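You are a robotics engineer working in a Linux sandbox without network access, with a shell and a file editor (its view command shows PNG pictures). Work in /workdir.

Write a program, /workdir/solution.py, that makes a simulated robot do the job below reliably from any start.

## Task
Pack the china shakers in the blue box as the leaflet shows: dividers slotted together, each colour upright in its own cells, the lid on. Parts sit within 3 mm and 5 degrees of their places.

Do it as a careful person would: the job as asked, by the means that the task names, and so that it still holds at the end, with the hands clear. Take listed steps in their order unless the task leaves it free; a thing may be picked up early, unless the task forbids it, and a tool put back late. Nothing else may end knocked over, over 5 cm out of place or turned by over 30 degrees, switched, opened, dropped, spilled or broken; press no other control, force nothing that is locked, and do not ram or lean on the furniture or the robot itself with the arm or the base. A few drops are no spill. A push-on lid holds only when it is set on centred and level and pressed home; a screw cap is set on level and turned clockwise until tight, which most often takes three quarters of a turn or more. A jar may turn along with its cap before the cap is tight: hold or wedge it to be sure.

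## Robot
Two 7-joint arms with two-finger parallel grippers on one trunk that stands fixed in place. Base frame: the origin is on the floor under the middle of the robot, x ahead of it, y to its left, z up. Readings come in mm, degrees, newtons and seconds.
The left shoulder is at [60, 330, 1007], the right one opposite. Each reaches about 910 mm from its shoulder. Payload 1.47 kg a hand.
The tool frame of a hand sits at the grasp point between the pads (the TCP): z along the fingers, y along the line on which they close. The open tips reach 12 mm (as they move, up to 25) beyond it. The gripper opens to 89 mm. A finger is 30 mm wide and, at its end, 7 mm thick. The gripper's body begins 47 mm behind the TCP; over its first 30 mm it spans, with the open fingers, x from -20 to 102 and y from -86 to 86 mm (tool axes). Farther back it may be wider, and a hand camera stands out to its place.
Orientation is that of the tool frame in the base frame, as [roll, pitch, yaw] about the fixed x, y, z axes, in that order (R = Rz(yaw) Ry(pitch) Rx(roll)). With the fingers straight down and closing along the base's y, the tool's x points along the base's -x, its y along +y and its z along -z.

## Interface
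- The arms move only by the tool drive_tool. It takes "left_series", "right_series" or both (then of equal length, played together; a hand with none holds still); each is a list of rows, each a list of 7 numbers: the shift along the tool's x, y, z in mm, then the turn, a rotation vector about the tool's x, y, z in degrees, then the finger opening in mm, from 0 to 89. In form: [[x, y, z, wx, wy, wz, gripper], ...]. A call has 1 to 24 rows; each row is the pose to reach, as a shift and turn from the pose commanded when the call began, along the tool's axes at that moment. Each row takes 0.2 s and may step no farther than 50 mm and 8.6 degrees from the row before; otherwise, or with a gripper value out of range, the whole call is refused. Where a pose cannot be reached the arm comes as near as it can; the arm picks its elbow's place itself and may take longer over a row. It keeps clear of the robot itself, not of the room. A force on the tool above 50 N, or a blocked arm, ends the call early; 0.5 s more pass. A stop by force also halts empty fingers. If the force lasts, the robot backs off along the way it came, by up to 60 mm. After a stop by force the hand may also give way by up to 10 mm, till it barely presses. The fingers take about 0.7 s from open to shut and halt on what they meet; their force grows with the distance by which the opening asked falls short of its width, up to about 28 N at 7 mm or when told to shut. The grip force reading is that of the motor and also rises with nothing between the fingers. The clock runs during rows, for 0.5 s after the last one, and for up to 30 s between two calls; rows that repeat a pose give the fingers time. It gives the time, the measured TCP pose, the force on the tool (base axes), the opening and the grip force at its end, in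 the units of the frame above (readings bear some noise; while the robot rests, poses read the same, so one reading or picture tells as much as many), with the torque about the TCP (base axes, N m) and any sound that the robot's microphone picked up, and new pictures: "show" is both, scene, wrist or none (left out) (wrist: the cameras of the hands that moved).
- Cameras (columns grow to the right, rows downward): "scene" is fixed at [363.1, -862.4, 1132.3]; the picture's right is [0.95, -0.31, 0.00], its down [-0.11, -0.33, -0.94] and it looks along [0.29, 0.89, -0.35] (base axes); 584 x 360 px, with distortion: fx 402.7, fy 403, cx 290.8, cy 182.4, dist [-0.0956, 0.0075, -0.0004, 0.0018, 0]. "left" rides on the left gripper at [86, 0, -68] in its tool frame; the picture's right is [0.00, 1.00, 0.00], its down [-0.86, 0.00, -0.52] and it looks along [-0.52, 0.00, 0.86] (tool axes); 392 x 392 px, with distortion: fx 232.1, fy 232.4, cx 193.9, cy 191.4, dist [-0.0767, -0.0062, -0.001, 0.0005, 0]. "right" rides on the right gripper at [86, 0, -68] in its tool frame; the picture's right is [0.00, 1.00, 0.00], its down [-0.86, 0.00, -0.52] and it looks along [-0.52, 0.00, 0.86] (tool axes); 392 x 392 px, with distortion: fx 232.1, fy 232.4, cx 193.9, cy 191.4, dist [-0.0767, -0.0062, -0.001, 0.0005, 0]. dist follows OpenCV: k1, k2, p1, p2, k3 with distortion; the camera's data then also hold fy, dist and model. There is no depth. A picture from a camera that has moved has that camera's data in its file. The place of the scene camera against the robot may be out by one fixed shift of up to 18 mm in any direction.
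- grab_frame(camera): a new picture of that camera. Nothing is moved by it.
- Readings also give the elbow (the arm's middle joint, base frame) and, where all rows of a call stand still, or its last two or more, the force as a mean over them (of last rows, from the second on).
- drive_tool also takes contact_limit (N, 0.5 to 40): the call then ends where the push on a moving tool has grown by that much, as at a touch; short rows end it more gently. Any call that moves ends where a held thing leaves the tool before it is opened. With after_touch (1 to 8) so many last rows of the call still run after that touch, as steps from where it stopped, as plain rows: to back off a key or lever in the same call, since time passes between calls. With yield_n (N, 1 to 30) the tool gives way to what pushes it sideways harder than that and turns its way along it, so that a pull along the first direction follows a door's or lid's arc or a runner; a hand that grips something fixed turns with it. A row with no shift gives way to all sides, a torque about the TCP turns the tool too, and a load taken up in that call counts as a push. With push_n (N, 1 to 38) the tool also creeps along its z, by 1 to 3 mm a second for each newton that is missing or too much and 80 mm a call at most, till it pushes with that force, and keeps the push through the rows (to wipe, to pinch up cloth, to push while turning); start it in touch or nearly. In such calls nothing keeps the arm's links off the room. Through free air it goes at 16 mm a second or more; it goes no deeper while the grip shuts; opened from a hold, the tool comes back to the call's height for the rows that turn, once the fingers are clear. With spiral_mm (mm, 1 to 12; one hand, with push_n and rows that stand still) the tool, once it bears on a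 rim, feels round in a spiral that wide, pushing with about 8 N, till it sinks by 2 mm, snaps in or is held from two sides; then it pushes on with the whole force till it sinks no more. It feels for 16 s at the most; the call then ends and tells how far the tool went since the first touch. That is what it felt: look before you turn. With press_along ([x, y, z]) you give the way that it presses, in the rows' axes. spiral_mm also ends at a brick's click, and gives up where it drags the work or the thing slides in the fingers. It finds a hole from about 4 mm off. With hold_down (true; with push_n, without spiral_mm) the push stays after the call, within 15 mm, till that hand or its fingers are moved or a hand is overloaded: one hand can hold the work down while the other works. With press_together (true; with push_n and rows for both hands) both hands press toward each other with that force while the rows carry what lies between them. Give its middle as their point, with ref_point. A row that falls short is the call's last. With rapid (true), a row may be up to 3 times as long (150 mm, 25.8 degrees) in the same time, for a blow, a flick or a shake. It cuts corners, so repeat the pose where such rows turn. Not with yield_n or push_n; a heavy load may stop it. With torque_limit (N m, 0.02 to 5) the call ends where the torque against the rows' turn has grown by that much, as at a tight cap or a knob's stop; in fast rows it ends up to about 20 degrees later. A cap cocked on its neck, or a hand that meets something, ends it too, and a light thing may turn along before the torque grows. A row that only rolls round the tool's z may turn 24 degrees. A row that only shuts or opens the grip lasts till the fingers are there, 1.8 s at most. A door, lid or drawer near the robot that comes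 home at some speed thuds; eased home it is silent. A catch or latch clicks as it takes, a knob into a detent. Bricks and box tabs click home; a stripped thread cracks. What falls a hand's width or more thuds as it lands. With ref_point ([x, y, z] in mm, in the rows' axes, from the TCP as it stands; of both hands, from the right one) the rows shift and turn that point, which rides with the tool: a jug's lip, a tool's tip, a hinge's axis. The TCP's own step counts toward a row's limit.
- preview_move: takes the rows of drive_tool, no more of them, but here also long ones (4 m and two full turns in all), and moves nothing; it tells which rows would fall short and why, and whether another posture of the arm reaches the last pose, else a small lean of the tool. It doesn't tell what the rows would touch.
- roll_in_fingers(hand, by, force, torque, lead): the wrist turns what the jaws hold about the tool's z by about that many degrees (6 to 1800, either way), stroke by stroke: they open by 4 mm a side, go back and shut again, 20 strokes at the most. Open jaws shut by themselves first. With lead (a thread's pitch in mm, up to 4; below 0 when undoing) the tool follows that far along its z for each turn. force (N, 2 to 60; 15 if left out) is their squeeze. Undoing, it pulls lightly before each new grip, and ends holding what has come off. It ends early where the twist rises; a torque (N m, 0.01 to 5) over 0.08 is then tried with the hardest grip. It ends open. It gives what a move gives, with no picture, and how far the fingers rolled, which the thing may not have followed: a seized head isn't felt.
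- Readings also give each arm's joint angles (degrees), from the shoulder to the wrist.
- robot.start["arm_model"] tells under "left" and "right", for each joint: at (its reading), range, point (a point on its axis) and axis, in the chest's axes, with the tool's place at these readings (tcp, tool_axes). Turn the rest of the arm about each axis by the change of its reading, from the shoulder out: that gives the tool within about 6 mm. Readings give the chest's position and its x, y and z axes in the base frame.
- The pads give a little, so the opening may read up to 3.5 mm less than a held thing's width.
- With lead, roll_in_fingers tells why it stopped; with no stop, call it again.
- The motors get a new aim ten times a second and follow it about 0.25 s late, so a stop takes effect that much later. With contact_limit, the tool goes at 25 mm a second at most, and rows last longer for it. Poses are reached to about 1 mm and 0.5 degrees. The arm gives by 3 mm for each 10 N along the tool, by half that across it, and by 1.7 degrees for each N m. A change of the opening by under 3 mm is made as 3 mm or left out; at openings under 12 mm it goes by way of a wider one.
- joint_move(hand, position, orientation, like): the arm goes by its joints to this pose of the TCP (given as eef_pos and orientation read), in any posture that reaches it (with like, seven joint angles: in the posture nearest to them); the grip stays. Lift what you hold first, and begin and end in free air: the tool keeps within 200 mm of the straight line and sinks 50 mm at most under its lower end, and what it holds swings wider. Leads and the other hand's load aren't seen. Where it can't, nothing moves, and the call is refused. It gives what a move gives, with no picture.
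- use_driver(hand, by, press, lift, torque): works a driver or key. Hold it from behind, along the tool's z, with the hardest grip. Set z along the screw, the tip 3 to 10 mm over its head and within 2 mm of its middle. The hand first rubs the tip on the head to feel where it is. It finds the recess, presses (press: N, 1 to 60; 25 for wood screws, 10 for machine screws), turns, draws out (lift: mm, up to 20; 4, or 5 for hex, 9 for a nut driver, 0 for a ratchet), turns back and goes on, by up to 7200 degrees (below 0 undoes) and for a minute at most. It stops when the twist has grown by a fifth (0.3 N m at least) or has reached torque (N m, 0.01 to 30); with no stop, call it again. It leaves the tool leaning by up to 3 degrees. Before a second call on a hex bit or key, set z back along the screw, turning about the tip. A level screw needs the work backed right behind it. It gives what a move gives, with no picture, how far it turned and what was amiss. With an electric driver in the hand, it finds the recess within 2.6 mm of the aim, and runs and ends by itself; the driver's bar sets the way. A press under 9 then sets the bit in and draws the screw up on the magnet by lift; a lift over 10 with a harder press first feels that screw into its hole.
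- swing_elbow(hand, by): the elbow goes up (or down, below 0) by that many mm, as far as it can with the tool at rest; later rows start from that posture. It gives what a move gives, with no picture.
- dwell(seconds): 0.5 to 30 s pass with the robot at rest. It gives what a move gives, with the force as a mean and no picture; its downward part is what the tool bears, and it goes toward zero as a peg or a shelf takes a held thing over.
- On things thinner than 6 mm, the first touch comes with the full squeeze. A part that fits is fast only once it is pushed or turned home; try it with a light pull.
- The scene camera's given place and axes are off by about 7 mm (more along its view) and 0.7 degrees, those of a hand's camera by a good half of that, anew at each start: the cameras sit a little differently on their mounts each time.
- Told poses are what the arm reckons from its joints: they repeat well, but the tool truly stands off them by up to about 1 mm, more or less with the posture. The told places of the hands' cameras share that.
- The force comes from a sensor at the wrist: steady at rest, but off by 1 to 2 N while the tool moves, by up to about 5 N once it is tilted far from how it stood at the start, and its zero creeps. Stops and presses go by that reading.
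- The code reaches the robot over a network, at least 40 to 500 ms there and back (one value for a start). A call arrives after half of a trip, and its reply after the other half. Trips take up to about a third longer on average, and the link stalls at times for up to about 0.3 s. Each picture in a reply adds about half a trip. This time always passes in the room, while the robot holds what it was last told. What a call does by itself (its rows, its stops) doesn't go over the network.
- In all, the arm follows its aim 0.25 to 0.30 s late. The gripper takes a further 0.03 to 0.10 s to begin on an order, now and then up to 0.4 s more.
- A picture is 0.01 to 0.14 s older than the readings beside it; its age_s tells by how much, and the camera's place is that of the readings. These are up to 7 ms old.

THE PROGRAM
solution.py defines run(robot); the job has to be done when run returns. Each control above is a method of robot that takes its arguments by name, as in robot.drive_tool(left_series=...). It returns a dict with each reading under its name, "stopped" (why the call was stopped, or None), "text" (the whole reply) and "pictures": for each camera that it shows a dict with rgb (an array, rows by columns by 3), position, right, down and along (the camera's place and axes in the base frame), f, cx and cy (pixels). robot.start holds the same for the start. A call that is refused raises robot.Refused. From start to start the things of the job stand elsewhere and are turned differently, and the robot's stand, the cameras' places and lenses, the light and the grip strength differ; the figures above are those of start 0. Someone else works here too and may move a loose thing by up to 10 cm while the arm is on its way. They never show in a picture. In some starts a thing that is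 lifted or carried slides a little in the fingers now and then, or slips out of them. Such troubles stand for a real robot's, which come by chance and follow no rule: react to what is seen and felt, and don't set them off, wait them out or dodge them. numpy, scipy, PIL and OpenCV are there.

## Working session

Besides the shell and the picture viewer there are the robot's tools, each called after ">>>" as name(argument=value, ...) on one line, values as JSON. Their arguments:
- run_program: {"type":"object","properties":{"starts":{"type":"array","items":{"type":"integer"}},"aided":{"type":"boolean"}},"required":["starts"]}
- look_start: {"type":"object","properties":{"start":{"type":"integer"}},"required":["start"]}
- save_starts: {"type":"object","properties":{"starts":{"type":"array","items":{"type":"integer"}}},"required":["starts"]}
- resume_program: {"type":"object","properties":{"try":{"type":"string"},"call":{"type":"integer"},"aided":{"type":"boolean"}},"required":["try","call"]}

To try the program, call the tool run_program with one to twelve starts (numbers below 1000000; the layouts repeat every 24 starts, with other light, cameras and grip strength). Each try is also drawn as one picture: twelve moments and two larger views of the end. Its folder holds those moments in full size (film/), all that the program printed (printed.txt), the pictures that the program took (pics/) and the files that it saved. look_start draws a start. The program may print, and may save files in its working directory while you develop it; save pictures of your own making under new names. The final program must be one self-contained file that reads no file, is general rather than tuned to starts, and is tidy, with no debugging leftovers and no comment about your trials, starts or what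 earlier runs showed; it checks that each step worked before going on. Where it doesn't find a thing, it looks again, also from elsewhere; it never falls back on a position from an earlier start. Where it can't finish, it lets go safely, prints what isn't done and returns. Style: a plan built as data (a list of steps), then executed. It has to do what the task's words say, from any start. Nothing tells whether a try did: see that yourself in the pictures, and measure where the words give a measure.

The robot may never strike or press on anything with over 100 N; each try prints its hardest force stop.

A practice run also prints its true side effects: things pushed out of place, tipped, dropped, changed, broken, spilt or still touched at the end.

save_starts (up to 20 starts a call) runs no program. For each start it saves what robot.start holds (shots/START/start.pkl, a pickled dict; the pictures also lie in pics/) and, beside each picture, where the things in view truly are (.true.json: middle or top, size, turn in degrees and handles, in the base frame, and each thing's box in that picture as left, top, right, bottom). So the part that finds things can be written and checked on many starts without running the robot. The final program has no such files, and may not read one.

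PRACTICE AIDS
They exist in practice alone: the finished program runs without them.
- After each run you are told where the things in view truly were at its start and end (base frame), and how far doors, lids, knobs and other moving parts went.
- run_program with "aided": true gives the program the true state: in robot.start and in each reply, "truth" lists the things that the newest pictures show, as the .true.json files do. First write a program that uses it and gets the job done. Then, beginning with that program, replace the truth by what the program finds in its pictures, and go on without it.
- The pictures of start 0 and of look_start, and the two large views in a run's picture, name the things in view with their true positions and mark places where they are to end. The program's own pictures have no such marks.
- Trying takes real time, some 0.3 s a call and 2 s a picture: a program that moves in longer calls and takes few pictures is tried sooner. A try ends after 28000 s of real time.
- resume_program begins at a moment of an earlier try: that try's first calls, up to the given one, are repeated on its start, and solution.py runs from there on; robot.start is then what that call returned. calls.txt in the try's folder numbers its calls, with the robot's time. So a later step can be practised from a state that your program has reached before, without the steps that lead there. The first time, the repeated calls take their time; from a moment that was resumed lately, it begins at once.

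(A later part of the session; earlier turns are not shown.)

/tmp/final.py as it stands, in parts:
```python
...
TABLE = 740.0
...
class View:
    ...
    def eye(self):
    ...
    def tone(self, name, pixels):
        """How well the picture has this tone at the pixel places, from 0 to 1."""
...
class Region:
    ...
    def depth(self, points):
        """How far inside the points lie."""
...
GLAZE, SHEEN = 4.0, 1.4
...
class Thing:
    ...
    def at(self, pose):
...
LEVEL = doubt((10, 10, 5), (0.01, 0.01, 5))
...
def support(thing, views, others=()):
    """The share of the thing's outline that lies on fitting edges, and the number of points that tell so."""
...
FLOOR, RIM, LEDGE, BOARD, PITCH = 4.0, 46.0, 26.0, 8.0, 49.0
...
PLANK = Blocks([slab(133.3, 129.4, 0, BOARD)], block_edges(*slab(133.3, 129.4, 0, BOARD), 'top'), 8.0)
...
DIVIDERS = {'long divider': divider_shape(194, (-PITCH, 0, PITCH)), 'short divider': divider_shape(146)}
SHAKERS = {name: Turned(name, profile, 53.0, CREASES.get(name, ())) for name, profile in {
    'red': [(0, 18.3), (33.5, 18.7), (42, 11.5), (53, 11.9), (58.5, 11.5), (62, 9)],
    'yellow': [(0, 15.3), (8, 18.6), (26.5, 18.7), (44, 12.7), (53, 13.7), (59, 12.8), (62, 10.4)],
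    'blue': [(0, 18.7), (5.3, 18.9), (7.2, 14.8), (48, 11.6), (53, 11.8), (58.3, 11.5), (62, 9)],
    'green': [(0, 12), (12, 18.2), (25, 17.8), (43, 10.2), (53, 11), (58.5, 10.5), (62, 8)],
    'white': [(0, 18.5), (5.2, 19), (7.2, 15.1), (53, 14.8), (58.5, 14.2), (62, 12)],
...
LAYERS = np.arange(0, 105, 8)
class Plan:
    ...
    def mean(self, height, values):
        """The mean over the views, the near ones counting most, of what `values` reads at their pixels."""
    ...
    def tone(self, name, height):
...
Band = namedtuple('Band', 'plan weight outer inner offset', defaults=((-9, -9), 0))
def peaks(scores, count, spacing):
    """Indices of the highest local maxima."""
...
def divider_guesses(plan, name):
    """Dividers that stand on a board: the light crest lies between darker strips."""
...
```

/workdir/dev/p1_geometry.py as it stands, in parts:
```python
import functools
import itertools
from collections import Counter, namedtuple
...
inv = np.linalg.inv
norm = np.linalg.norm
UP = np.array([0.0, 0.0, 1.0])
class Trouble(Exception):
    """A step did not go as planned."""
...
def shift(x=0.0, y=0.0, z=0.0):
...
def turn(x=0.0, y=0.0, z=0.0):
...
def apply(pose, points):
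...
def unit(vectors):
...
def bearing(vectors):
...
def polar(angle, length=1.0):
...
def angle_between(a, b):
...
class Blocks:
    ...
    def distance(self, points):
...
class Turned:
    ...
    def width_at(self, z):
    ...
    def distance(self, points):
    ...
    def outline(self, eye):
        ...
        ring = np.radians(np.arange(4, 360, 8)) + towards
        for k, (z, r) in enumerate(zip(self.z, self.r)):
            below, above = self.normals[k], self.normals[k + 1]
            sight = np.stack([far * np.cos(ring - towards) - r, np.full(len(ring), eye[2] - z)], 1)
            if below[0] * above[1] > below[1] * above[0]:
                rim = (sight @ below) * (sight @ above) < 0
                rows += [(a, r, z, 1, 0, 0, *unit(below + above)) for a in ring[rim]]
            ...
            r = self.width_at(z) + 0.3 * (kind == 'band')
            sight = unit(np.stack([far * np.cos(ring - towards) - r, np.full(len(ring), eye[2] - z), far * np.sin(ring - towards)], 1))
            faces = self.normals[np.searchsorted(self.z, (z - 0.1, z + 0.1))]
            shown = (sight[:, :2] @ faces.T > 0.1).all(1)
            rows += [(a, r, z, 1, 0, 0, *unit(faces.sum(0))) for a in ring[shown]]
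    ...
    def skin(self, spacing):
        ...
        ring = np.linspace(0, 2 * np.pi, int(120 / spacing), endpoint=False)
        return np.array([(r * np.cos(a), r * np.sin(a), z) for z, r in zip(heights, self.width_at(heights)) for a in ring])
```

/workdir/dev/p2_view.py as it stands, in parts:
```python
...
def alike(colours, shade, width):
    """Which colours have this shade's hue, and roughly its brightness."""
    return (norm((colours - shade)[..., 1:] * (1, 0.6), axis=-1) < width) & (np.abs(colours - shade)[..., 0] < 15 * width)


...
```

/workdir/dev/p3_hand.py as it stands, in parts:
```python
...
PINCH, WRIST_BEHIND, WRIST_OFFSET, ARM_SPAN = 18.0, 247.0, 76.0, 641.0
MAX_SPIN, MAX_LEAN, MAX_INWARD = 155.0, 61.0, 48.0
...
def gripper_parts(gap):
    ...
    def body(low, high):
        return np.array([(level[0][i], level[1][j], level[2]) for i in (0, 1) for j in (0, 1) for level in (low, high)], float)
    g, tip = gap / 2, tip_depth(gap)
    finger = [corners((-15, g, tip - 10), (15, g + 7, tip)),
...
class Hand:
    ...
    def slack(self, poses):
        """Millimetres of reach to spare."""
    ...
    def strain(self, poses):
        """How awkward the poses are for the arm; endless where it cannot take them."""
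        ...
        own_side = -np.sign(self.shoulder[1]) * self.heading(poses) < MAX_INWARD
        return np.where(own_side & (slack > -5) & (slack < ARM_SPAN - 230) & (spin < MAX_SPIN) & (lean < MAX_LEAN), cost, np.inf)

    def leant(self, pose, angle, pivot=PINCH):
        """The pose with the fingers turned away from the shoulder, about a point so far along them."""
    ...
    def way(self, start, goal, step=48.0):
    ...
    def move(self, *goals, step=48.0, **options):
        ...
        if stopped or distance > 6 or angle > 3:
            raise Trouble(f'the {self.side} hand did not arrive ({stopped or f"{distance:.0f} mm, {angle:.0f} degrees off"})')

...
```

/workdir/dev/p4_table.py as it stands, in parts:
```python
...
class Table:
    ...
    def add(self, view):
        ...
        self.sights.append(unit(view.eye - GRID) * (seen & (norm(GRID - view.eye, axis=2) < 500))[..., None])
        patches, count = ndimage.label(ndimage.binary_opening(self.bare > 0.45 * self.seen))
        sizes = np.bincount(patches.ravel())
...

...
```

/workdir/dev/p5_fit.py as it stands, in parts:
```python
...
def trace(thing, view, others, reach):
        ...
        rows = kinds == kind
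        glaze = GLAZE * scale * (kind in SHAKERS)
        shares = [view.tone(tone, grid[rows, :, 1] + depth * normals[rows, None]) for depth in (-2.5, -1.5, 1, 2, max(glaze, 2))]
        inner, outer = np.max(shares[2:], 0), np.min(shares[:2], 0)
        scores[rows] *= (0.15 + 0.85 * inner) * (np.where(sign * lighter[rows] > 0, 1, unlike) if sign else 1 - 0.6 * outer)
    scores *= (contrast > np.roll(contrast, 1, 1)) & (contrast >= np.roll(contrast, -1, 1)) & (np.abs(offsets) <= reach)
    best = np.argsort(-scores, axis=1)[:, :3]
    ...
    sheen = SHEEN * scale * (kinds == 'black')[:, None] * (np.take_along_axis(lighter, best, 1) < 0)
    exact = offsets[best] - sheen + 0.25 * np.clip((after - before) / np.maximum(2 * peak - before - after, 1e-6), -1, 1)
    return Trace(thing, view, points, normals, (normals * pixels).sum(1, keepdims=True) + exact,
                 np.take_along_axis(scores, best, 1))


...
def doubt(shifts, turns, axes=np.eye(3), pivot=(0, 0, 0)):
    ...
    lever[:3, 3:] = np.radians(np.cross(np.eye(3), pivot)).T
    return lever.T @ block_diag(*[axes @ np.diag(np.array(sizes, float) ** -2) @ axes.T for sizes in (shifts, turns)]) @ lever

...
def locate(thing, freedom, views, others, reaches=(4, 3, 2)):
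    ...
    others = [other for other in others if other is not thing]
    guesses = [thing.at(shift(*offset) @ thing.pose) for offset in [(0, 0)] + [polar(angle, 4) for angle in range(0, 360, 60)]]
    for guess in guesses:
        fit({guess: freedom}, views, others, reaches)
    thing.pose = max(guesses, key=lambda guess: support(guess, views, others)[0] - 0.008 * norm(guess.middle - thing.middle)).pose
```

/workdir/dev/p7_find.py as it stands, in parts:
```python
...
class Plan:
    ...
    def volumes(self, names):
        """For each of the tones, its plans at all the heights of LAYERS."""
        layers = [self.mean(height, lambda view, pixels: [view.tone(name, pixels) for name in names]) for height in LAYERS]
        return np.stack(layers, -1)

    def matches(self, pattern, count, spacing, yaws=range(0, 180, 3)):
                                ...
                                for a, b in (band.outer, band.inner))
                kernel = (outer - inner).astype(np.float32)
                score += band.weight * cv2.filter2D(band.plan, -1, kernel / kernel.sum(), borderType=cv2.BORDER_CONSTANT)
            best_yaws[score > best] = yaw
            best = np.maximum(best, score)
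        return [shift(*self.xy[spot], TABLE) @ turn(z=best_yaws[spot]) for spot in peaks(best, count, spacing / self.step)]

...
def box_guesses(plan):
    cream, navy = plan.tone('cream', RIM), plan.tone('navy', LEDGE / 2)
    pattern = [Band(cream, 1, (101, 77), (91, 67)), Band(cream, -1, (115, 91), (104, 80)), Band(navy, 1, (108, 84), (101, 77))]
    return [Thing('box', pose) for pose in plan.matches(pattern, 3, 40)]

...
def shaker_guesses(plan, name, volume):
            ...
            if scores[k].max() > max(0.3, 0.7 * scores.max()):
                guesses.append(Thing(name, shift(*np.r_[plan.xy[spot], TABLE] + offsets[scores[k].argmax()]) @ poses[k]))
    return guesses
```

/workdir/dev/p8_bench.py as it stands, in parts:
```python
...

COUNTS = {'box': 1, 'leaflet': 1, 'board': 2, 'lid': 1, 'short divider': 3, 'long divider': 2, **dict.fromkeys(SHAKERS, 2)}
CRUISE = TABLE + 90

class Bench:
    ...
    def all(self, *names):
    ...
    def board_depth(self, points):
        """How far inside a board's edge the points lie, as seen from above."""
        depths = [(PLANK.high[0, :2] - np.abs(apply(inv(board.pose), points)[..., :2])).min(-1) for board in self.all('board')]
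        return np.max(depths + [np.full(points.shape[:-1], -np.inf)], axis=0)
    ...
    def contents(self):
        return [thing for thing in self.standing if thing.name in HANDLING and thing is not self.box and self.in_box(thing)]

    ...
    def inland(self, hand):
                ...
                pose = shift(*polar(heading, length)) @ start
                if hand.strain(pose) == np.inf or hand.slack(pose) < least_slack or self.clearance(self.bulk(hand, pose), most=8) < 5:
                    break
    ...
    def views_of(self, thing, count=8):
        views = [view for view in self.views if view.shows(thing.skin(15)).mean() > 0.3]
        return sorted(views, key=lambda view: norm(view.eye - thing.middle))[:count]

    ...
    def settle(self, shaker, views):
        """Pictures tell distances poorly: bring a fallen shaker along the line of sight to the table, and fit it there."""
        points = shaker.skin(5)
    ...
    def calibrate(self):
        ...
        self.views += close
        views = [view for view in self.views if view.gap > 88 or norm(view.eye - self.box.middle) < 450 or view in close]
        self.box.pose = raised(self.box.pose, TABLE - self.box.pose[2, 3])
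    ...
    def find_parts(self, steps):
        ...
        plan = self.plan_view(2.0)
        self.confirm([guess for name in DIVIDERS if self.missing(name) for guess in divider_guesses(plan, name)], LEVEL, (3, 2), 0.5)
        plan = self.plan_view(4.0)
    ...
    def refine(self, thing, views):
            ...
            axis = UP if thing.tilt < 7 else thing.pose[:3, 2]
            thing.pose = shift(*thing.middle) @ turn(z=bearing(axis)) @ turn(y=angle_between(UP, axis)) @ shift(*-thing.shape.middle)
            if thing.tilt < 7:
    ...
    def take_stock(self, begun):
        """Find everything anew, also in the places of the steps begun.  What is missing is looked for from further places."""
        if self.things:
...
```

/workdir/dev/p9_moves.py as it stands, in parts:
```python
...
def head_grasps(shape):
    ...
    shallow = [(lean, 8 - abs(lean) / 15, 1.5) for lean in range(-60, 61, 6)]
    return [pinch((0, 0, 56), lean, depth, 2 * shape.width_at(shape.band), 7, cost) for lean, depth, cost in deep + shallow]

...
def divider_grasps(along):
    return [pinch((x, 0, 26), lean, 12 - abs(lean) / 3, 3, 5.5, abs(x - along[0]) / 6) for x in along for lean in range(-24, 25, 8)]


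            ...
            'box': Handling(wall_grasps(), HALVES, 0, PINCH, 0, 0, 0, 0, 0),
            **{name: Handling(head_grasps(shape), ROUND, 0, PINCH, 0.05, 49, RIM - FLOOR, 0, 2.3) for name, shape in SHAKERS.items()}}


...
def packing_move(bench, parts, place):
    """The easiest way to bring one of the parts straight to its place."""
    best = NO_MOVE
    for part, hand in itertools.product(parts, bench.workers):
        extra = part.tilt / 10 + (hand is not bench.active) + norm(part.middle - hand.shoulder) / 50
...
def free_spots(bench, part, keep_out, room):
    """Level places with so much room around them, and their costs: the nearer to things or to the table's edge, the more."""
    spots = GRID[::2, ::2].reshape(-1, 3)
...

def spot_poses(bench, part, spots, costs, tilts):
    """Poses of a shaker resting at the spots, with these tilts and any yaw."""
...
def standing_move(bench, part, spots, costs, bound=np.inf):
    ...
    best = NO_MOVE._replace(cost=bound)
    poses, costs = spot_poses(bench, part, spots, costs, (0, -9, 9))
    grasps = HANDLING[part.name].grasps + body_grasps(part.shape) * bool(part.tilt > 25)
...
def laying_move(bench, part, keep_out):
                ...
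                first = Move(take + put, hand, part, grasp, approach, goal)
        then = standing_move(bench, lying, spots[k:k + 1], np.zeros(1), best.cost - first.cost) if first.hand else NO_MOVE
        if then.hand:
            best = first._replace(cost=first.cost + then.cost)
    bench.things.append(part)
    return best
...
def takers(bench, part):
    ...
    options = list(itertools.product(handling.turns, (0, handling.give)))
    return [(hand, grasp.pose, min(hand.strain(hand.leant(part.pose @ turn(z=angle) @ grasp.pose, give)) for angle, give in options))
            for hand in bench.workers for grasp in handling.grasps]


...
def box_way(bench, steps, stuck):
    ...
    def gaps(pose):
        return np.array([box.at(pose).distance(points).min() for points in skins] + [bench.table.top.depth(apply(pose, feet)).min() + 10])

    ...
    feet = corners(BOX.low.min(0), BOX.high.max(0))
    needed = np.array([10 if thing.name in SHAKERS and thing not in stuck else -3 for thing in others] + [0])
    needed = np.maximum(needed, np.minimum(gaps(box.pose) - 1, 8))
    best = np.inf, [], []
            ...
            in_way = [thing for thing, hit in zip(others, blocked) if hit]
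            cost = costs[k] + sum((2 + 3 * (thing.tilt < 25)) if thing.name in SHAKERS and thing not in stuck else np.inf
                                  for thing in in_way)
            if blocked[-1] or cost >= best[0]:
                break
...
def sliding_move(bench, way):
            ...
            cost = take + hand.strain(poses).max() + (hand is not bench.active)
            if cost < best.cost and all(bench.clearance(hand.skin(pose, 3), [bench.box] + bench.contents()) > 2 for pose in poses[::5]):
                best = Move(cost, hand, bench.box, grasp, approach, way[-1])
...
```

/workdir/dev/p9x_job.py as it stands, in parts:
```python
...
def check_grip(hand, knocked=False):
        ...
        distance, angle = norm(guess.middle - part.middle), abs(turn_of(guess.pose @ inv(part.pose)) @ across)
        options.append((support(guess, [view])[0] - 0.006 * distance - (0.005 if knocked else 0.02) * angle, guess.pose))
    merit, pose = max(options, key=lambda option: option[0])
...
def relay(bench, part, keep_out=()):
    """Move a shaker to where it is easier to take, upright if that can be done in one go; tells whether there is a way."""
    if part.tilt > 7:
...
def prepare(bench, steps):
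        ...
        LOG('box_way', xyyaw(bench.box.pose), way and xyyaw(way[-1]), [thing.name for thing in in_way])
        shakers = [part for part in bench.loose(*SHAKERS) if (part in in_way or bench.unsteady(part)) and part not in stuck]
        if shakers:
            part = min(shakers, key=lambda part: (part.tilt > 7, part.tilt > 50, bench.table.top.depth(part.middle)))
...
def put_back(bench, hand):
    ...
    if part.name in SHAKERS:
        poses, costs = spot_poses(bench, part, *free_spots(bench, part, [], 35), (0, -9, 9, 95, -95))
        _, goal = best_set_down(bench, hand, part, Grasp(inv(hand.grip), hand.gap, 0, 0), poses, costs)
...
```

```bash
cd /workdir; python3 - <<'E'
from ed import *
sub('p1_geometry.py',
("""import functools
""",'''"""Packs the china shakers in their box.

The hands' cameras find the parts by fitting their shapes to edges in the pictures.  PLAN, at the end of this file,
lists the leaflet's steps; for each, a part is fetched, lined up over its place by sight, let down by touch, and
measured where it stands.
"""
import functools
'''),
("""        for k, (z, r) in enumerate(zip(self.z, self.r)):
            below, above = self.normals[k], self.normals[k + 1]
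            sight = np.stack([far * np.cos(ring - towards) - r, np.full(len(ring), eye[2] - z)], 1)
            if below[0] * above[1] > below[1] * above[0]:
""","""
        def sights(z, r):
            \"\"\"Ways from the points of a ring to the eye: outward and upward.\"\"\"
            around = ring - towards
            return unit(np.stack([far * np.cos(around) - r, 0 * around + eye[2] - z, far * np.sin(around)], 1))[:, :2]

        for k, (z, r) in enumerate(zip(self.z, self.r)):
            below, above, sight = self.normals[k], self.normals[k + 1], sights(z, r)
            if below[0] * above[1] > below[1] * above[0]:
"""),
("            sight = unit(np.stack([far * np.cos(ring - towards) - r, np.full(len(ring), eye[2] - z), far * np.sin(ring - towards)], 1))\n",""),
("(sight[:, :2] @ faces.T > 0.1)","(sights(z, r) @ faces.T > 0.1)"),
("        return np.array([(r * np.cos(a), r * np.sin(a), z) for z, r in zip(heights, self.width_at(heights)) for a in ring])",
 "        return np.array([(r * np.cos(a), r * np.sin(a), z)\n                         for z, r in zip(heights, self.width_at(heights)) for a in ring])"))
sub('p2_view.py',("    return (norm((colours - shade)[..., 1:] * (1, 0.6), axis=-1) < width) & (np.abs(colours - shade)[..., 0] < 15 * width)",
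"    change = colours - shade\n    return (norm(change[..., 1:] * (1, 0.6), axis=-1) < width) & (np.abs(change[..., 0]) < 15 * width)"))
sub('p3_hand.py',("        return np.array([(level[0][i], level[1][j], level[2]) for i in (0, 1) for j in (0, 1) for level in (low, high)], float)\n",
"        return np.array([(xs[i], ys[j], z) for i in (0, 1) for j in (0, 1) for xs, ys, z in (low, high)], float)\n\n"),
("        return np.where(own_side & (slack > -5) & (slack < ARM_SPAN - 230) & (spin < MAX_SPIN) & (lean < MAX_LEAN), cost, np.inf)",
"        in_reach = (slack > -5) & (slack < ARM_SPAN - 230)\n        return np.where(own_side & in_reach & (spin < MAX_SPIN) & (lean < MAX_LEAN), cost, np.inf)"),
("""            raise Trouble(f'the {self.side} hand did not arrive ({stopped or f"{distance:.0f} mm, {angle:.0f} degrees off"})')""",
"""            why = stopped or f'{distance:.0f} mm and {angle:.0f} degrees off'
            raise Trouble(f'the {self.side} hand did not arrive ({why})')"""))
sub('p4_table.py',("        patches, count = ndimage.label","        patches, _ = ndimage.label"))
sub('p5_fit.py',("""        glaze = GLAZE * scale * (kind in SHAKERS)
        shares = [view.tone(tone, grid[rows, :, 1] + depth * normals[rows, None]) for depth in (-2.5, -1.5, 1, 2, max(glaze, 2))]
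""","""        depths = -2.5, -1.5, 1, 2, max(GLAZE * scale * (kind in SHAKERS), 2)
        shares = [view.tone(tone, grid[rows, :, 1] + depth * normals[rows, None]) for depth in depths]
"""),
("        scores[rows] *= (0.15 + 0.85 * inner) * (np.where(sign * lighter[rows] > 0, 1, unlike) if sign else 1 - 0.6 * outer)\n",
"        scores[rows] *= 0.15 + 0.85 * inner\n        scores[rows] *= np.where(sign * lighter[rows] > 0, 1, unlike) if sign else 1 - 0.6 * outer\n"),
("    exact = offsets[best] - sheen + 0.25 * np.clip((after - before) / np.maximum(2 * peak - before - after, 1e-6), -1, 1)\n",
"    between = np.clip((after - before) / np.maximum(2 * peak - before - after, 1e-6), -1, 1) / 4\n    exact = offsets[best] + between - sheen\n"),
("    return lever.T @ block_diag(*[axes @ np.diag(np.array(sizes, float) ** -2) @ axes.T for sizes in (shifts, turns)]) @ lever",
"    blocks = [axes @ np.diag(np.array(sizes, float) ** -2) @ axes.T for sizes in (shifts, turns)]\n    return lever.T @ block_diag(*blocks) @ lever"),
("    guesses = [thing.at(shift(*offset) @ thing.pose) for offset in [(0, 0)] + [polar(angle, 4) for angle in range(0, 360, 60)]]\n",
"    offsets = [(0, 0)] + [polar(angle, 4) for angle in range(0, 360, 60)]\n    guesses = [thing.at(shift(*offset) @ thing.pose) for offset in offsets]\n"),
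("    thing.pose = max(guesses, key=lambda guess: support(guess, views, others)[0] - 0.008 * norm(guess.middle - thing.middle)).pose",
"    merits = [support(guess, views, others)[0] - 0.008 * norm(guess.middle - thing.middle) for guess in guesses]\n    thing.pose = guesses[np.argmax(merits)].pose"))
sub('p7_find.py',("        layers = [self.mean(height, lambda view, pixels: [view.tone(name, pixels) for name in names]) for height in LAYERS]\n        return np.stack(layers, -1)",
"        return np.stack([self.mean(height, lambda view, pixels: [view.tone(name, pixels) for name in names])\n                         for height in LAYERS], -1)"),
("                kernel = (outer - inner).astype(np.float32)\n                score += band.weight * cv2.filter2D(band.plan, -1, kernel / kernel.sum(), borderType=cv2.BORDER_CONSTANT)",
"                kernel = (band.weight * (outer - inner) / (outer - inner).sum()).astype(np.float32)\n                score += cv2.filter2D(band.plan, -1, kernel, borderType=cv2.BORDER_CONSTANT)"),
("        return [shift(*self.xy[spot], TABLE) @ turn(z=best_yaws[spot]) for spot in peaks(best, count, spacing / self.step)]",
"        spots = peaks(best, count, spacing / self.step)\n        return [shift(*self.xy[spot], TABLE) @ turn(z=best_yaws[spot]) for spot in spots]"),
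("(104, 80)), Band(navy, 1, (108, 84)","(104, 80)),\n               Band(navy, 1, (108, 84)"),
("                guesses.append(Thing(name, shift(*np.r_[plan.xy[spot], TABLE] + offsets[scores[k].argmax()]) @ poses[k]))",
"                place = np.r_[plan.xy[spot], TABLE] + offsets[scores[k].argmax()]\n                guesses.append(Thing(name, shift(*place) @ poses[k]))"))
sub('p8_bench.py',("'long divider': 2, **dict","'long divider': 2,\n          **dict"),
("        depths = [(PLANK.high[0, :2] - np.abs(apply(inv(board.pose), points)[..., :2])).min(-1) for board in self.all('board')]",
"        depths = [(PLANK.high[0] - np.abs(apply(inv(board.pose), points)))[..., :2].min(-1)\n                  for board in self.all('board')]"),
("        return [thing for thing in self.standing if thing.name in HANDLING and thing is not self.box and self.in_box(thing)]",
"        return [thing for thing in self.standing if thing.name in (*DIVIDERS, *SHAKERS, 'lid') and self.in_box(thing)]"),
("                if hand.strain(pose) == np.inf or hand.slack(pose) < least_slack or self.clearance(self.bulk(hand, pose), most=8) < 5:",
"                if (hand.strain(pose) == np.inf or hand.slack(pose) < least_slack\n                        or self.clearance(self.bulk(hand, pose), most=8) < 5):"),
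("bring a fallen shaker along the line of sight to the table, and fit it there.","bring a fallen shaker along the line of sight onto the table."),
("        views = [view for view in self.views if view.gap > 88 or norm(view.eye - self.box.middle) < 450 or view in close]",
"        views = [view for view in self.views\n                 if view.gap > 88 or norm(view.eye - self.box.middle) < 450 or view in close]"),
("        self.confirm([guess for name in DIVIDERS if self.missing(name) for guess in divider_guesses(plan, name)], LEVEL, (3, 2), 0.5)",
"        guesses = [guess for name in DIVIDERS if self.missing(name) for guess in divider_guesses(plan, name)]\n        self.confirm(guesses, LEVEL, (3, 2), 0.5)"),
("            thing.pose = shift(*thing.middle) @ turn(z=bearing(axis)) @ turn(y=angle_between(UP, axis)) @ shift(*-thing.shape.middle)",
"            axes = turn(z=bearing(axis)) @ turn(y=angle_between(UP, axis))\n            thing.pose = shift(*thing.middle) @ axes @ shift(*-thing.shape.middle)"),
("Find everything anew, also in the places of the steps begun.  What is missing is looked for from further places.","Find everything anew, also in the places of the steps begun; look from more places for what is missing."))
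sub('p9_moves.py',("    return [pinch((0, 0, 56), lean, depth, 2 * shape.width_at(shape.band), 7, cost) for lean, depth, cost in deep + shallow]",
"    width = 2 * shape.width_at(shape.band)\n    return [pinch((0, 0, 56), lean, depth, width, 7, cost) for lean, depth, cost in deep + shallow]"),
("5.5, abs(x - along[0]) / 6) for x in along","5.5, abs(x - along[0]) / 6)\n            for x in along"),
("RIM - FLOOR, 0, 2.3) for name, shape","RIM - FLOOR, 0, 2.3)\n               for name, shape"),
("Level places with so much room around them, and their costs: the nearer to things or to the table's edge, the more.","Level places with so much room around them, and their costs, which grow near things and the table's edge."),
("""        then = standing_move(bench, lying, spots[k:k + 1], np.zeros(1), best.cost - first.cost) if first.hand else NO_MOVE
        if then.hand:
            best = first._replace(cost=first.cost + then.cost)
""","""        if first.hand:
            then = standing_move(bench, lying, spots[k:k + 1], np.zeros(1), best.cost - first.cost)
            best = first._replace(cost=first.cost + then.cost) if then.hand else best
"""),
("    return [(hand, grasp.pose, min(hand.strain(hand.leant(part.pose @ turn(z=angle) @ grasp.pose, give)) for angle, give in options))\n",
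"    return [(hand, grasp.pose, min(hand.strain(hand.leant(part.pose @ turn(z=angle) @ grasp.pose, give))\n                                   for angle, give in options))\n"),
("        return np.array([box.at(pose).distance(points).min() for points in skins] + [bench.table.top.depth(apply(pose, feet)).min() + 10])",
"        to_edge = bench.table.top.depth(apply(pose, feet)).min() + 10\n        return np.array([box.at(pose).distance(points).min() for points in skins] + [to_edge])"),
("    needed = np.array([10 if thing.name in SHAKERS and thing not in stuck else -3 for thing in others] + [0])\n",
"    movable = [thing for thing in others if thing.name in SHAKERS and thing not in stuck]\n    needed = np.array([10 if thing in movable else -3 for thing in others] + [0])\n"),
("""            cost = costs[k] + sum((2 + 3 * (thing.tilt < 25)) if thing.name in SHAKERS and thing not in stuck else np.inf
                                  for thing in in_way)
""","""            cost = costs[k] + sum(2 + 3 * (thing.tilt < 25) if thing in movable else np.inf for thing in in_way)
"""),
("    best = NO_MOVE\n    for hand, grasp in itertools.product(bench.workers, HANDLING['box'].grasps):","    best, along = NO_MOVE, [bench.box] + bench.contents()\n    for hand, grasp in itertools.product(bench.workers, HANDLING['box'].grasps):"),
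("[bench.box] + bench.contents()) > 2 for pose","along) > 2 for pose"),
("def spot_poses(bench, part,","def spot_poses(part,"),("spot_poses(bench, part, spots, costs, (0, -9, 9))","spot_poses(part, spots, costs, (0, -9, 9))"))
sub('p9x_job.py',("spot_poses(bench, part, *free","spot_poses(part, *free"),
("        options.append((support(guess, [view])[0] - 0.006 * distance - (0.005 if knocked else 0.02) * angle, guess.pose))",
"        unlikely = 0.006 * distance + (0.005 if knocked else 0.02) * angle\n        options.append((support(guess, [view])[0] - unlikely, guess.pose))"),
("Move a shaker to where it is easier to take, upright if that can be done in one go; tells whether there is a way.","Move a shaker to where it is easier to take, upright if it can be; tells whether there is a way."),
("        shakers = [part for part in bench.loose(*SHAKERS) if (part in in_way or bench.unsteady(part)) and part not in stuck]",
"        shakers = [part for part in bench.loose(*SHAKERS)\n                   if (part in in_way or bench.unsteady(part)) and part not in stuck]"))
E
python3 final.py /tmp/final.py; python3 unused.py /tmp/final.py; awk 'length>120' /tmp/final.py; sh build.sh; export OMP_NUM_THREADS=1 OPENBLAS_NUM_THREADS=1; python3 /tmp/s1.py 021_start30 020_start60| sed 's/np.float[0-9]*//g; s/[()]//g'; python3 /tmp/b6.py black; timeout 500 python3 t_plan.py 010_start27 2>&1 | tail -15 | cut -c1-160
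```

```text
def run
undefined set()
2256 solution.py
021_start30 {} {} [0.9, 0, 0.92, 0.88, 3.3, 91, 0.58, 0.68] ['blue', 18, 1.1]
020_start60 {} {} [0.3, 0, 0.93, 0.75, 2.3, 94, 0.83, 0.79] ['white', 95, 0.3, 'blue', 16, 0.5, 'blue', 97, 0.3, 'green', 104, 0.2]
now [0.45 0.6  0.85 0.61 0.56 5.17 1.83 0.65 0.74 1.01 0.4  0.58 0.33 0.95] 0.7619519877377802
== 010_start27
Traceback (most recent call last):
  File "/workdir/t_plan.py", line 32, in <module>
    print('==',a); simulate(bench_at(a,0) if not a.startswith('010') else None)
                   ~~~~~~~~^^^^^^^^^^^^^^^^^^^^^^^^^^^^^^^^^^^^^^^^^^^^^^^^^^^^
  File "/workdir/t_plan.py", line 7, in simulate
    t0=time.time(); way,in_way=box_way(b,steps,stuck); tw=time.time()-t0
                               ~~~~~~~^^^^^^^^^^^^^^^
  File "/tmp/sol_all.py", line 1716, in box_way
    box = bench.box
          ^^^^^^^^^
AttributeError: 'NoneType' object has no attribute 'box'
```

```bash
cd /workdir; export OMP_NUM_THREADS=1 OPENBLAS_NUM_THREADS=1; timeout 550 python3 t_plan.py 020_start27 020_start60 2>&1 | tail -32 | cut -c1-160; cp -r dev /tmp/dev_022
```

```text
== 020_start27
relay blue [715. -72. 775.] 15 ('right', 6, array([680., -60., 740.]), 0, (5, 49, 13), (12, 6, 92)) 0.5 0.7
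relay black [ 582. -431.  758.] 94 ('right', 25, array([ 593., -435.,  761.]), 94, (1, -85, 186), (1, 40, 158)) 0.5 12.0
relay black [ 620. -420.  758.] 96 ('right', 29, array([658., 296., 751.]), 9, (36, 39, 17), (51, 14, 12)) 0.5 1.8
long  r 18.0 ; long  r 19.0 ; short l 12.0 ; short l 13.0 ; short l 14.0 ; red r 27.0 [ 874. -304.] 0 > 0 ; yello r 17.0 [ 683. -257.] 1 > 1 ; yello r 27.0 [ 62
== 020_start60
relay blue [ 529. -208.  775.] 15 ('right', 7, array([680., -80., 748.]), 0, (9, -15, 273), (6, -7, 18)) 1.8 0.8
relay green [557.  38. 757.] 104 None 1.8 3.5
relay black [ 715. -384.  761.] 93 ('right', 24, array([ 593., -345.,  761.]), 94, (2, -84, 61), (1, -27, 165)) 1.4 10.2
relay black [ 620. -360.  758.] 96 ('right', 32, array([816.,  98., 743.]), 9, (31, -27, 28), (56, 1, 12)) 1.4 1.7
relay blue [641.   9. 755.] 97 ('left', 27, array([675., 560., 751.]), 9, (32, 125, 117), (56, -21, 214)) 1.4 2.1
relay white [768.  22. 757.] 95 ('right', 31, array([ 593., -355.,  759.]), 95, (21, 63, 12), (15, 31, 214)) 1.3 13.1
relay white [ 620. -340.  757.] 94 ('right', 31, array([619., -75., 751.]), 9, (34, 31, 20), (51, -101, 32)) 1.2 1.7
slide [631. 155. 740. -77.] [679.  91. 740. -89.] left
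relay green [557.  38. 757.] 104 ('left', 30, array([670., 260., 764.]), 104, (15, -52, 186), (1, 7, 123)) 1.1 22.6
relay green [640. 260. 756.] 102 ('left', 24, array([680., 255., 742.]), 9, (52, 7, 277), (41, -82, 46)) 0.6 1.7
slide [679.  91. 740. -89.] [615.  91. 740. -89.] left
long  r 20.0 ; long  r 28.0 ; short l 13.0 ; short l 13.0 ; short l 24.0 ; red r 29.0 [ 861. -148.] 0 > 0 ; yello r 17.0 [ 706. -226.] 0 > 0 ; yello r 23.0 [ 64
```

>>> run_program(starts=[60,63,69,51,57,54,56], aided=true)

```text
start 60: the program ran to its end; ended at 1226 s after 465 calls; force stops 0; side effects: none; picture: runs/022_start60/film.png
truly, at the start (base frame, mm): blue shaker box middle [632.0, 154.0, 763.0], turned -77.0 degrees; long divider middle [765.0, -170.0, 768.0], turned -90.0 degrees; long divider middle [798.0, -170.0, 768.0], turned -90.0 degrees; short divider middle [554.0, 439.0, 768.0], turned -85.0 degrees; short divider middle [584.0, 442.0, 768.0], turned -85.0 degrees; short divider middle [614.0, 444.0, 768.0], turned -85.0 degrees; red china shaker middle [862.0, -148.0, 771.0], turned 94.0 degrees; red china shaker middle [569.0, -98.0, 779.0], turned -15.0 degrees; yellow china shaker middle [707.0, -227.0, 779.0], turned 4.0 degrees; yellow china shaker middle [644.0, -137.0, 779.0], turned -90.0 degrees; blue china shaker middle [530.0, -209.0, 775.0], turned -28.0 degrees; blue china shaker middle [642.0, 8.0, 755.0], turned -167.0 degrees; green china shaker middle [557.0, 38.0, 756.0], turned -169.0 degrees; green china shaker middle [869.0, -243.0, 771.0], turned 14.0 degrees; white china shaker middle [769.0, 21.0, 757.0], turned -158.0 degrees; white china shaker middle [644.0, -203.0, 779.0], turned -90.0 degrees
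truly, at the end (base frame, mm): blue shaker box middle [632.0, 154.0, 763.0], turned -77.0 degrees; long divider middle [765.0, -170.0, 768.0], turned -90.0 degrees; long divider middle [798.0, -170.0, 768.0], turned -90.0 degrees; short divider middle [554.0, 439.0, 768.0], turned -85.0 degrees; short divider middle [584.0, 442.0, 768.0], turned -85.0 degrees; short divider middle [614.0, 444.0, 768.0], turned -85.0 degrees; red china shaker middle [862.0, -148.0, 771.0], turned 94.0 degrees; red china shaker middle [569.0, -98.0, 779.0], turned -15.0 degrees; yellow china shaker middle [707.0, -227.0, 779.0], turned 4.0 degrees; yellow china shaker middle [644.0, -137.0, 779.0], turned -90.0 degrees; blue china shaker middle [682.0, -60.0, 779.0], turned 33.0 degrees; blue china shaker middle [642.0, 8.0, 755.0], turned -167.0 degrees; green china shaker middle [557.0, 38.0, 756.0], turned -169.0 degrees; green china shaker middle [869.0, -243.0, 771.0], turned 14.0 degrees; white china shaker middle [769.0, 21.0, 757.0], turned -158.0 degrees; white china shaker middle [644.0, -203.0, 779.0], turned -90.0 degrees
Setback: the black is not where it should be.
Setback: the black is not where it should be.
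Setback: the black is not where it should be.
Setback: the black is not where it should be.
Setback: the black is not where it should be.
Setback: the black is not where it should be.
Setback: the black is not where it should be.
Not done: long divider, long divider, short divider, short divider, short divider, red, red, yellow, yellow, blue, blue, green, green, white, white, black, black, lid

start 63: the program ran to its end; ended at 1671 s after 839 calls; force stops 1, the hardest at 50 N; side effects: none; picture: runs/022_start63/film.png
truly, at the start (base frame, mm): blue shaker box middle [678.0, 191.0, 763.0], turned 69.0 degrees; long divider middle [763.0, -132.0, 768.0], turned -91.0 degrees; long divider middle [796.0, -133.0, 768.0], turned -91.0 degrees; short divider middle [569.0, 520.0, 768.0], turned -101.0 degrees; short divider middle [599.0, 514.0, 768.0], turned -101.0 degrees; short divider middle [628.0, 509.0, 768.0], turned -101.0 degrees; red china shaker middle [854.0, -58.0, 771.0], turned 12.0 degrees; red china shaker middle [549.0, 23.0, 775.0], turned -179.0 degrees; yellow china shaker middle [705.0, -164.0, 779.0], turned -91.0 degrees; yellow china shaker middle [858.0, -116.0, 771.0], turned -93.0 degrees; blue china shaker middle [554.0, -146.0, 779.0], turned -127.0 degrees; blue china shaker middle [685.0, 23.0, 775.0], turned 57.0 degrees; green china shaker middle [649.0, -49.0, 779.0], turned 165.0 degrees; green china shaker middle [689.0, -242.0, 779.0], turned 56.0 degrees; white china shaker middle [557.0, -77.0, 779.0], turned 8.0 degrees; white china shaker middle [641.0, -163.0, 779.0], turned -91.0 degrees
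truly, at the end (base frame, mm): blue shaker box middle [638.0, 163.0, 763.0], turned 70.0 degrees; long divider middle [661.0, 156.0, 764.0], turned -110.0 degrees; long divider middle [614.0, 173.0, 764.0], turned -110.0 degrees; short divider middle [655.0, 210.0, 764.0], turned 160.0 degrees; short divider middle [637.0, 164.0, 764.0], turned 160.0 degrees; short divider middle [620.0, 118.0, 764.0], turned 159.0 degrees; red china shaker middle [692.0, 170.0, 775.0], turned 37.0 degrees; red china shaker middle [708.0, 215.0, 775.0], turned -163.0 degrees; yellow china shaker middle [675.0, 123.0, 775.0], turned -52.0 degrees; yellow china shaker middle [658.0, 78.0, 775.0], turned -69.0 degrees; blue china shaker middle [664.0, 234.0, 775.0], turned -102.0 degrees; blue china shaker middle [646.0, 185.0, 775.0], turned -6.0 degrees; green china shaker middle [611.0, 95.0, 775.0], turned -156.0 degrees; green china shaker middle [628.0, 140.0, 775.0], turned 111.0 degrees; white china shaker middle [600.0, 202.0, 775.0], turned 122.0 degrees; white china shaker middle [617.0, 250.0, 775.0], turned -67.0 degrees
Setback: the long divider does not go into its place.
Setback: forced.
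The box is packed and closed.

start 69: the program ran to its end; ended at 1272 s after 415 calls; force stops 0; side effects: none; picture: runs/022_start69/film.png
truly, at the start (base frame, mm): blue shaker box middle [671.0, 68.0, 763.0], turned -143.0 degrees; long divider middle [765.0, -220.0, 768.0], turned -90.0 degrees; long divider middle [798.0, -220.0, 768.0], turned -90.0 degrees; short divider middle [560.0, 390.0, 768.0], turned -90.0 degrees; short divider middle [590.0, 390.0, 768.0], turned -90.0 degrees; short divider middle [620.0, 390.0, 768.0], turned -90.0 degrees; red china shaker middle [644.0, -319.0, 779.0], turned -90.0 degrees; red china shaker middle [580.0, -121.0, 779.0], turned -90.0 degrees; yellow china shaker middle [862.0, -166.0, 771.0], turned 109.0 degrees; yellow china shaker middle [706.0, -182.0, 779.0], turned -42.0 degrees; blue china shaker middle [580.0, -253.0, 779.0], turned -90.0 degrees; blue china shaker middle [708.0, -121.0, 779.0], turned -90.0 degrees; green china shaker middle [644.0, -121.0, 779.0], turned -90.0 degrees; green china shaker middle [708.0, -319.0, 779.0], turned -90.0 degrees; white china shaker middle [554.0, -176.0, 779.0], turned 167.0 degrees; white china shaker middle [644.0, -253.0, 779.0], turned -90.0 degrees
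truly, at the end (base frame, mm): blue shaker box middle [671.0, 68.0, 763.0], turned -143.0 degrees; long divider middle [765.0, -220.0, 768.0], turned -90.0 degrees; long divider middle [798.0, -220.0, 768.0], turned -90.0 degrees; short divider middle [560.0, 390.0, 768.0], turned -90.0 degrees; short divider middle [590.0, 390.0, 768.0], turned -90.0 degrees; short divider middle [620.0, 390.0, 768.0], turned -90.0 degrees; red china shaker middle [644.0, -319.0, 779.0], turned -90.0 degrees; red china shaker middle [580.0, -121.0, 779.0], turned -90.0 degrees; yellow china shaker middle [862.0, -166.0, 771.0], turned 109.0 degrees; yellow china shaker middle [706.0, -182.0, 779.0], turned -42.0 degrees; blue china shaker middle [580.0, -253.0, 779.0], turned -90.0 degrees; blue china shaker middle [708.0, -121.0, 779.0], turned -90.0 degrees; green china shaker middle [644.0, -121.0, 779.0], turned -90.0 degrees; green china shaker middle [708.0, -319.0, 779.0], turned -90.0 degrees; white china shaker middle [698.0, 280.0, 779.0], turned -148.0 degrees; white china shaker middle [644.0, -253.0, 779.0], turned -90.0 degrees
Setback: the black is not where it should be.
Setback: the black is not where it should be.
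Setback: the black is not where it should be.
Setback: the black is not where it should be.
Setback: the black is not where it should be.
Setback: the black is not where it should be.
Setback: the black is not where it should be.
Not done: long divider, long divider, short divider, short divider, short divider, yellow, yellow, red, red, blue, blue, green, green, white, white, black, black, lid

start 51: the program ran to its end; ended at 1233 s after 393 calls; force stops 0; side effects: none; picture: runs/022_start51/film.png
truly, at the start (base frame, mm): blue shaker box middle [647.0, 79.0, 763.0], turned 92.0 degrees; long divider middle [743.0, -229.0, 768.0], turned -94.0 degrees; long divider middle [776.0, -231.0, 768.0], turned -94.0 degrees; short divider middle [560.0, 390.0, 768.0], turned -90.0 degrees; short divider middle [590.0, 390.0, 768.0], turned -90.0 degrees; short divider middle [620.0, 390.0, 768.0], turned -90.0 degrees; red china shaker middle [875.0, -305.0, 771.0], turned 172.0 degrees; red china shaker middle [546.0, -109.0, 779.0], turned 109.0 degrees; yellow china shaker middle [684.0, -258.0, 779.0], turned -94.0 degrees; yellow china shaker middle [625.0, -187.0, 779.0], turned -94.0 degrees; blue china shaker middle [538.0, -237.0, 779.0], turned -104.0 degrees; blue china shaker middle [717.0, -73.0, 775.0], turned -65.0 degrees; green china shaker middle [612.0, -98.0, 779.0], turned -9.0 degrees; green china shaker middle [679.0, -323.0, 779.0], turned -94.0 degrees; white china shaker middle [561.0, -182.0, 779.0], turned -94.0 degrees; white china shaker middle [596.0, -295.0, 779.0], turned -133.0 degrees
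truly, at the end (base frame, mm): blue shaker box middle [647.0, 79.0, 763.0], turned 92.0 degrees; long divider middle [743.0, -229.0, 768.0], turned -94.0 degrees; long divider middle [776.0, -231.0, 768.0], turned -94.0 degrees; short divider middle [560.0, 390.0, 768.0], turned -90.0 degrees; short divider middle [590.0, 390.0, 768.0], turned -90.0 degrees; short divider middle [620.0, 390.0, 768.0], turned -90.0 degrees; red china shaker middle [875.0, -305.0, 771.0], turned 172.0 degrees; red china shaker middle [701.0, 499.0, 779.0], turned 169.0 degrees; yellow china shaker middle [684.0, -258.0, 779.0], turned -94.0 degrees; yellow china shaker middle [625.0, -187.0, 779.0], turned -94.0 degrees; blue china shaker middle [538.0, -237.0, 779.0], turned -104.0 degrees; blue china shaker middle [775.0, -48.0, 771.0], turned 2.0 degrees; green china shaker middle [612.0, -98.0, 779.0], turned -9.0 degrees; green china shaker middle [679.0, -323.0, 779.0], turned -94.0 degrees; white china shaker middle [561.0, -182.0, 779.0], turned -94.0 degrees; white china shaker middle [596.0, -295.0, 779.0], turned -133.0 degrees
Setback: the blue is not where it should be.
Setback: the black is not where it should be.
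Setback: the black is not where it should be.
Setback: the black is not where it should be.
Setback: the black is not where it should be.
Setback: the black is not where it should be.
Setback: the black is not where it should be.
Not done: long divider, long divider, short divider, short divider, short divider, red, red, yellow, yellow, blue, blue, green, green, black, black, white, white, lid

start 57: the program ran to its end; ended at 1850 s after 762 calls; force stops 0; side effects: none; picture: runs/022_start57/film.png
truly, at the start (base frame, mm): blue shaker box middle [635.0, 79.0, 763.0], turned 93.0 degrees; long divider middle [758.0, -244.0, 768.0], turned -94.0 degrees; long divider middle [791.0, -247.0, 768.0], turned -94.0 degrees; short divider middle [566.0, 369.0, 768.0], turned -87.0 degrees; short divider middle [595.0, 371.0, 768.0], turned -87.0 degrees; short divider middle [625.0, 373.0, 768.0], turned -87.0 degrees; red china shaker middle [630.0, -335.0, 779.0], turned -94.0 degrees; red china shaker middle [588.0, -104.0, 779.0], turned -82.0 degrees; yellow china shaker middle [708.0, -265.0, 779.0], turned -170.0 degrees; yellow china shaker middle [626.0, -190.0, 779.0], turned -163.0 degrees; blue china shaker middle [733.0, -52.0, 755.0], turned 163.0 degrees; blue china shaker middle [791.0, -92.0, 775.0], turned 77.0 degrees; green china shaker middle [658.0, -103.0, 779.0], turned -54.0 degrees; green china shaker middle [694.0, -339.0, 779.0], turned -94.0 degrees; white china shaker middle [552.0, -188.0, 779.0], turned 177.0 degrees; white china shaker middle [635.0, -269.0, 779.0], turned -94.0 degrees
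truly, at the end (base frame, mm): blue shaker box middle [610.0, 78.0, 763.0], turned 93.0 degrees; long divider middle [635.0, 79.0, 764.0], turned -87.0 degrees; long divider middle [586.0, 77.0, 764.0], turned 93.0 degrees; short divider middle [608.0, 127.0, 764.0], turned -177.0 degrees; short divider middle [610.0, 78.0, 764.0], turned -177.0 degrees; short divider middle [614.0, 29.0, 764.0], turned -177.0 degrees; red china shaker middle [658.0, 105.0, 775.0], turned -47.0 degrees; red china shaker middle [654.0, 154.0, 775.0], turned -34.0 degrees; yellow china shaker middle [660.0, 57.0, 775.0], turned 178.0 degrees; yellow china shaker middle [662.0, 7.0, 775.0], turned -129.0 degrees; blue china shaker middle [606.0, 151.0, 775.0], turned 112.0 degrees; blue china shaker middle [609.0, 102.0, 775.0], turned 137.0 degrees; green china shaker middle [615.0, 5.0, 775.0], turned -65.0 degrees; green china shaker middle [612.0, 54.0, 775.0], turned -91.0 degrees; white china shaker middle [557.0, 149.0, 775.0], turned -151.0 degrees; white china shaker middle [560.0, 100.0, 775.0], turned -47.0 degrees
Setback: the black is not where it should be.
Setback: forced.
The box is packed and closed.

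start 54: the program ran to its end; ended at 1256 s after 424 calls; force stops 0; side effects: none; picture: runs/022_start54/film.png
truly, at the start (base frame, mm): blue shaker box middle [711.0, 89.0, 763.0], turned 81.0 degrees; long divider middle [765.0, -220.0, 768.0], turned -90.0 degrees; long divider middle [798.0, -220.0, 768.0], turned -90.0 degrees; short divider middle [567.0, 378.0, 768.0], turned -89.0 degrees; short divider middle [597.0, 378.0, 768.0], turned -89.0 degrees; short divider middle [627.0, 378.0, 768.0], turned -89.0 degrees; red china shaker middle [644.0, -319.0, 779.0], turned -90.0 degrees; red china shaker middle [580.0, -121.0, 779.0], turned -90.0 degrees; yellow china shaker middle [869.0, -259.0, 771.0], turned -111.0 degrees; yellow china shaker middle [638.0, -222.0, 779.0], turned 52.0 degrees; blue china shaker middle [534.0, -260.0, 775.0], turned 7.0 degrees; blue china shaker middle [708.0, -121.0, 779.0], turned -90.0 degrees; green china shaker middle [644.0, -121.0, 779.0], turned -90.0 degrees; green china shaker middle [708.0, -319.0, 779.0], turned -90.0 degrees; white china shaker middle [580.0, -187.0, 779.0], turned -90.0 degrees; white china shaker middle [728.0, -261.0, 779.0], turned -96.0 degrees
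truly, at the end (base frame, mm): blue shaker box middle [711.0, 89.0, 763.0], turned 81.0 degrees; long divider middle [765.0, -220.0, 768.0], turned -90.0 degrees; long divider middle [798.0, -220.0, 768.0], turned -90.0 degrees; short divider middle [567.0, 378.0, 768.0], turned -89.0 degrees; short divider middle [597.0, 378.0, 768.0], turned -89.0 degrees; short divider middle [627.0, 378.0, 768.0], turned -89.0 degrees; red china shaker middle [644.0, -319.0, 779.0], turned -90.0 degrees; red china shaker middle [580.0, -121.0, 779.0], turned -90.0 degrees; yellow china shaker middle [869.0, -259.0, 771.0], turned -111.0 degrees; yellow china shaker middle [638.0, -222.0, 779.0], turned 52.0 degrees; blue china shaker middle [582.0, 219.0, 771.0], turned -54.0 degrees; blue china shaker middle [708.0, -121.0, 779.0], turned -90.0 degrees; green china shaker middle [644.0, -121.0, 779.0], turned -90.0 degrees; green china shaker middle [708.0, -319.0, 779.0], turned -90.0 degrees; white china shaker middle [580.0, -187.0, 779.0], turned -90.0 degrees; white china shaker middle [728.0, -261.0, 779.0], turned -96.0 degrees
Setback: the black is not where it should be.
Setback: the black is not where it should be.
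Setback: the black is not where it should be.
Setback: the black is not where it should be.
Setback: the black is not where it should be.
Setback: the black is not where it should be.
Setback: the black is not where it should be.
Not done: long divider, long divider, short divider, short divider, short divider, yellow, yellow, red, red, blue, blue, green, green, white, white, black, black, lid

start 56: the program ran to its end; ended at 2609 s after 1048 calls; force stops 0; side effects: none; picture: runs/022_start56/film.png
truly, at the start (base frame, mm): blue shaker box middle [635.0, 94.0, 763.0], turned 122.0 degrees; long divider middle [748.0, -243.0, 768.0], turned -102.0 degrees; long divider middle [781.0, -250.0, 768.0], turned -102.0 degrees; short divider middle [553.0, 391.0, 768.0], turned -88.0 degrees; short divider middle [583.0, 392.0, 768.0], turned -88.0 degrees; short divider middle [613.0, 393.0, 768.0], turned -88.0 degrees; red china shaker middle [872.0, -252.0, 771.0], turned 9.0 degrees; red china shaker middle [539.0, -312.0, 779.0], turned 118.0 degrees; yellow china shaker middle [870.0, -320.0, 771.0], turned 14.0 degrees; yellow china shaker middle [636.0, -187.0, 779.0], turned -102.0 degrees; blue china shaker middle [549.0, -241.0, 779.0], turned -14.0 degrees; blue china shaker middle [712.0, -135.0, 779.0], turned -102.0 degrees; green china shaker middle [656.0, -93.0, 779.0], turned 141.0 degrees; green china shaker middle [621.0, -306.0, 779.0], turned -22.0 degrees; white china shaker middle [574.0, -174.0, 779.0], turned -102.0 degrees; white china shaker middle [623.0, -252.0, 779.0], turned -102.0 degrees
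truly, at the end (base frame, mm): blue shaker box middle [608.0, 76.0, 763.0], turned 110.0 degrees; long divider middle [632.0, 85.0, 764.0], turned -70.0 degrees; short divider middle [625.0, 30.0, 764.0], turned -160.0 degrees; red china shaker middle [645.0, 116.0, 775.0], turned 85.0 degrees; red china shaker middle [628.0, 163.0, 775.0], turned 154.0 degrees; yellow china shaker middle [680.0, 23.0, 775.0], turned 108.0 degrees; yellow china shaker middle [662.0, 70.0, 775.0], turned -96.0 degrees; blue china shaker middle [600.0, 99.0, 775.0], turned 37.0 degrees; blue china shaker middle [584.0, 146.0, 775.0], turned -81.0 degrees; green china shaker middle [617.0, 55.0, 775.0], turned 140.0 degrees; green china shaker middle [634.0, 8.0, 775.0], turned -2.0 degrees; white china shaker middle [553.0, 82.0, 775.0], turned -52.0 degrees; white china shaker middle [536.0, 128.0, 775.0], turned -67.0 degrees; black china shaker middle [569.0, 37.0, 775.0], turned -60.0 degrees; black china shaker middle [588.0, -9.0, 775.0], turned -99.0 degrees; blue box lid middle [609.0, 76.0, 799.0], turned -70.0 degrees
Setback: the black is not where it should be.
Setback: the black is not where it should be.
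Setback: the black is not where it should be.
Setback: the black is not where it should be.
Setback: the black is not where it should be.
Setback: the red is not where it should be.
Setback: the red cannot be brought to its place as it is held.
Setback: forced.
The box is packed and closed.
```

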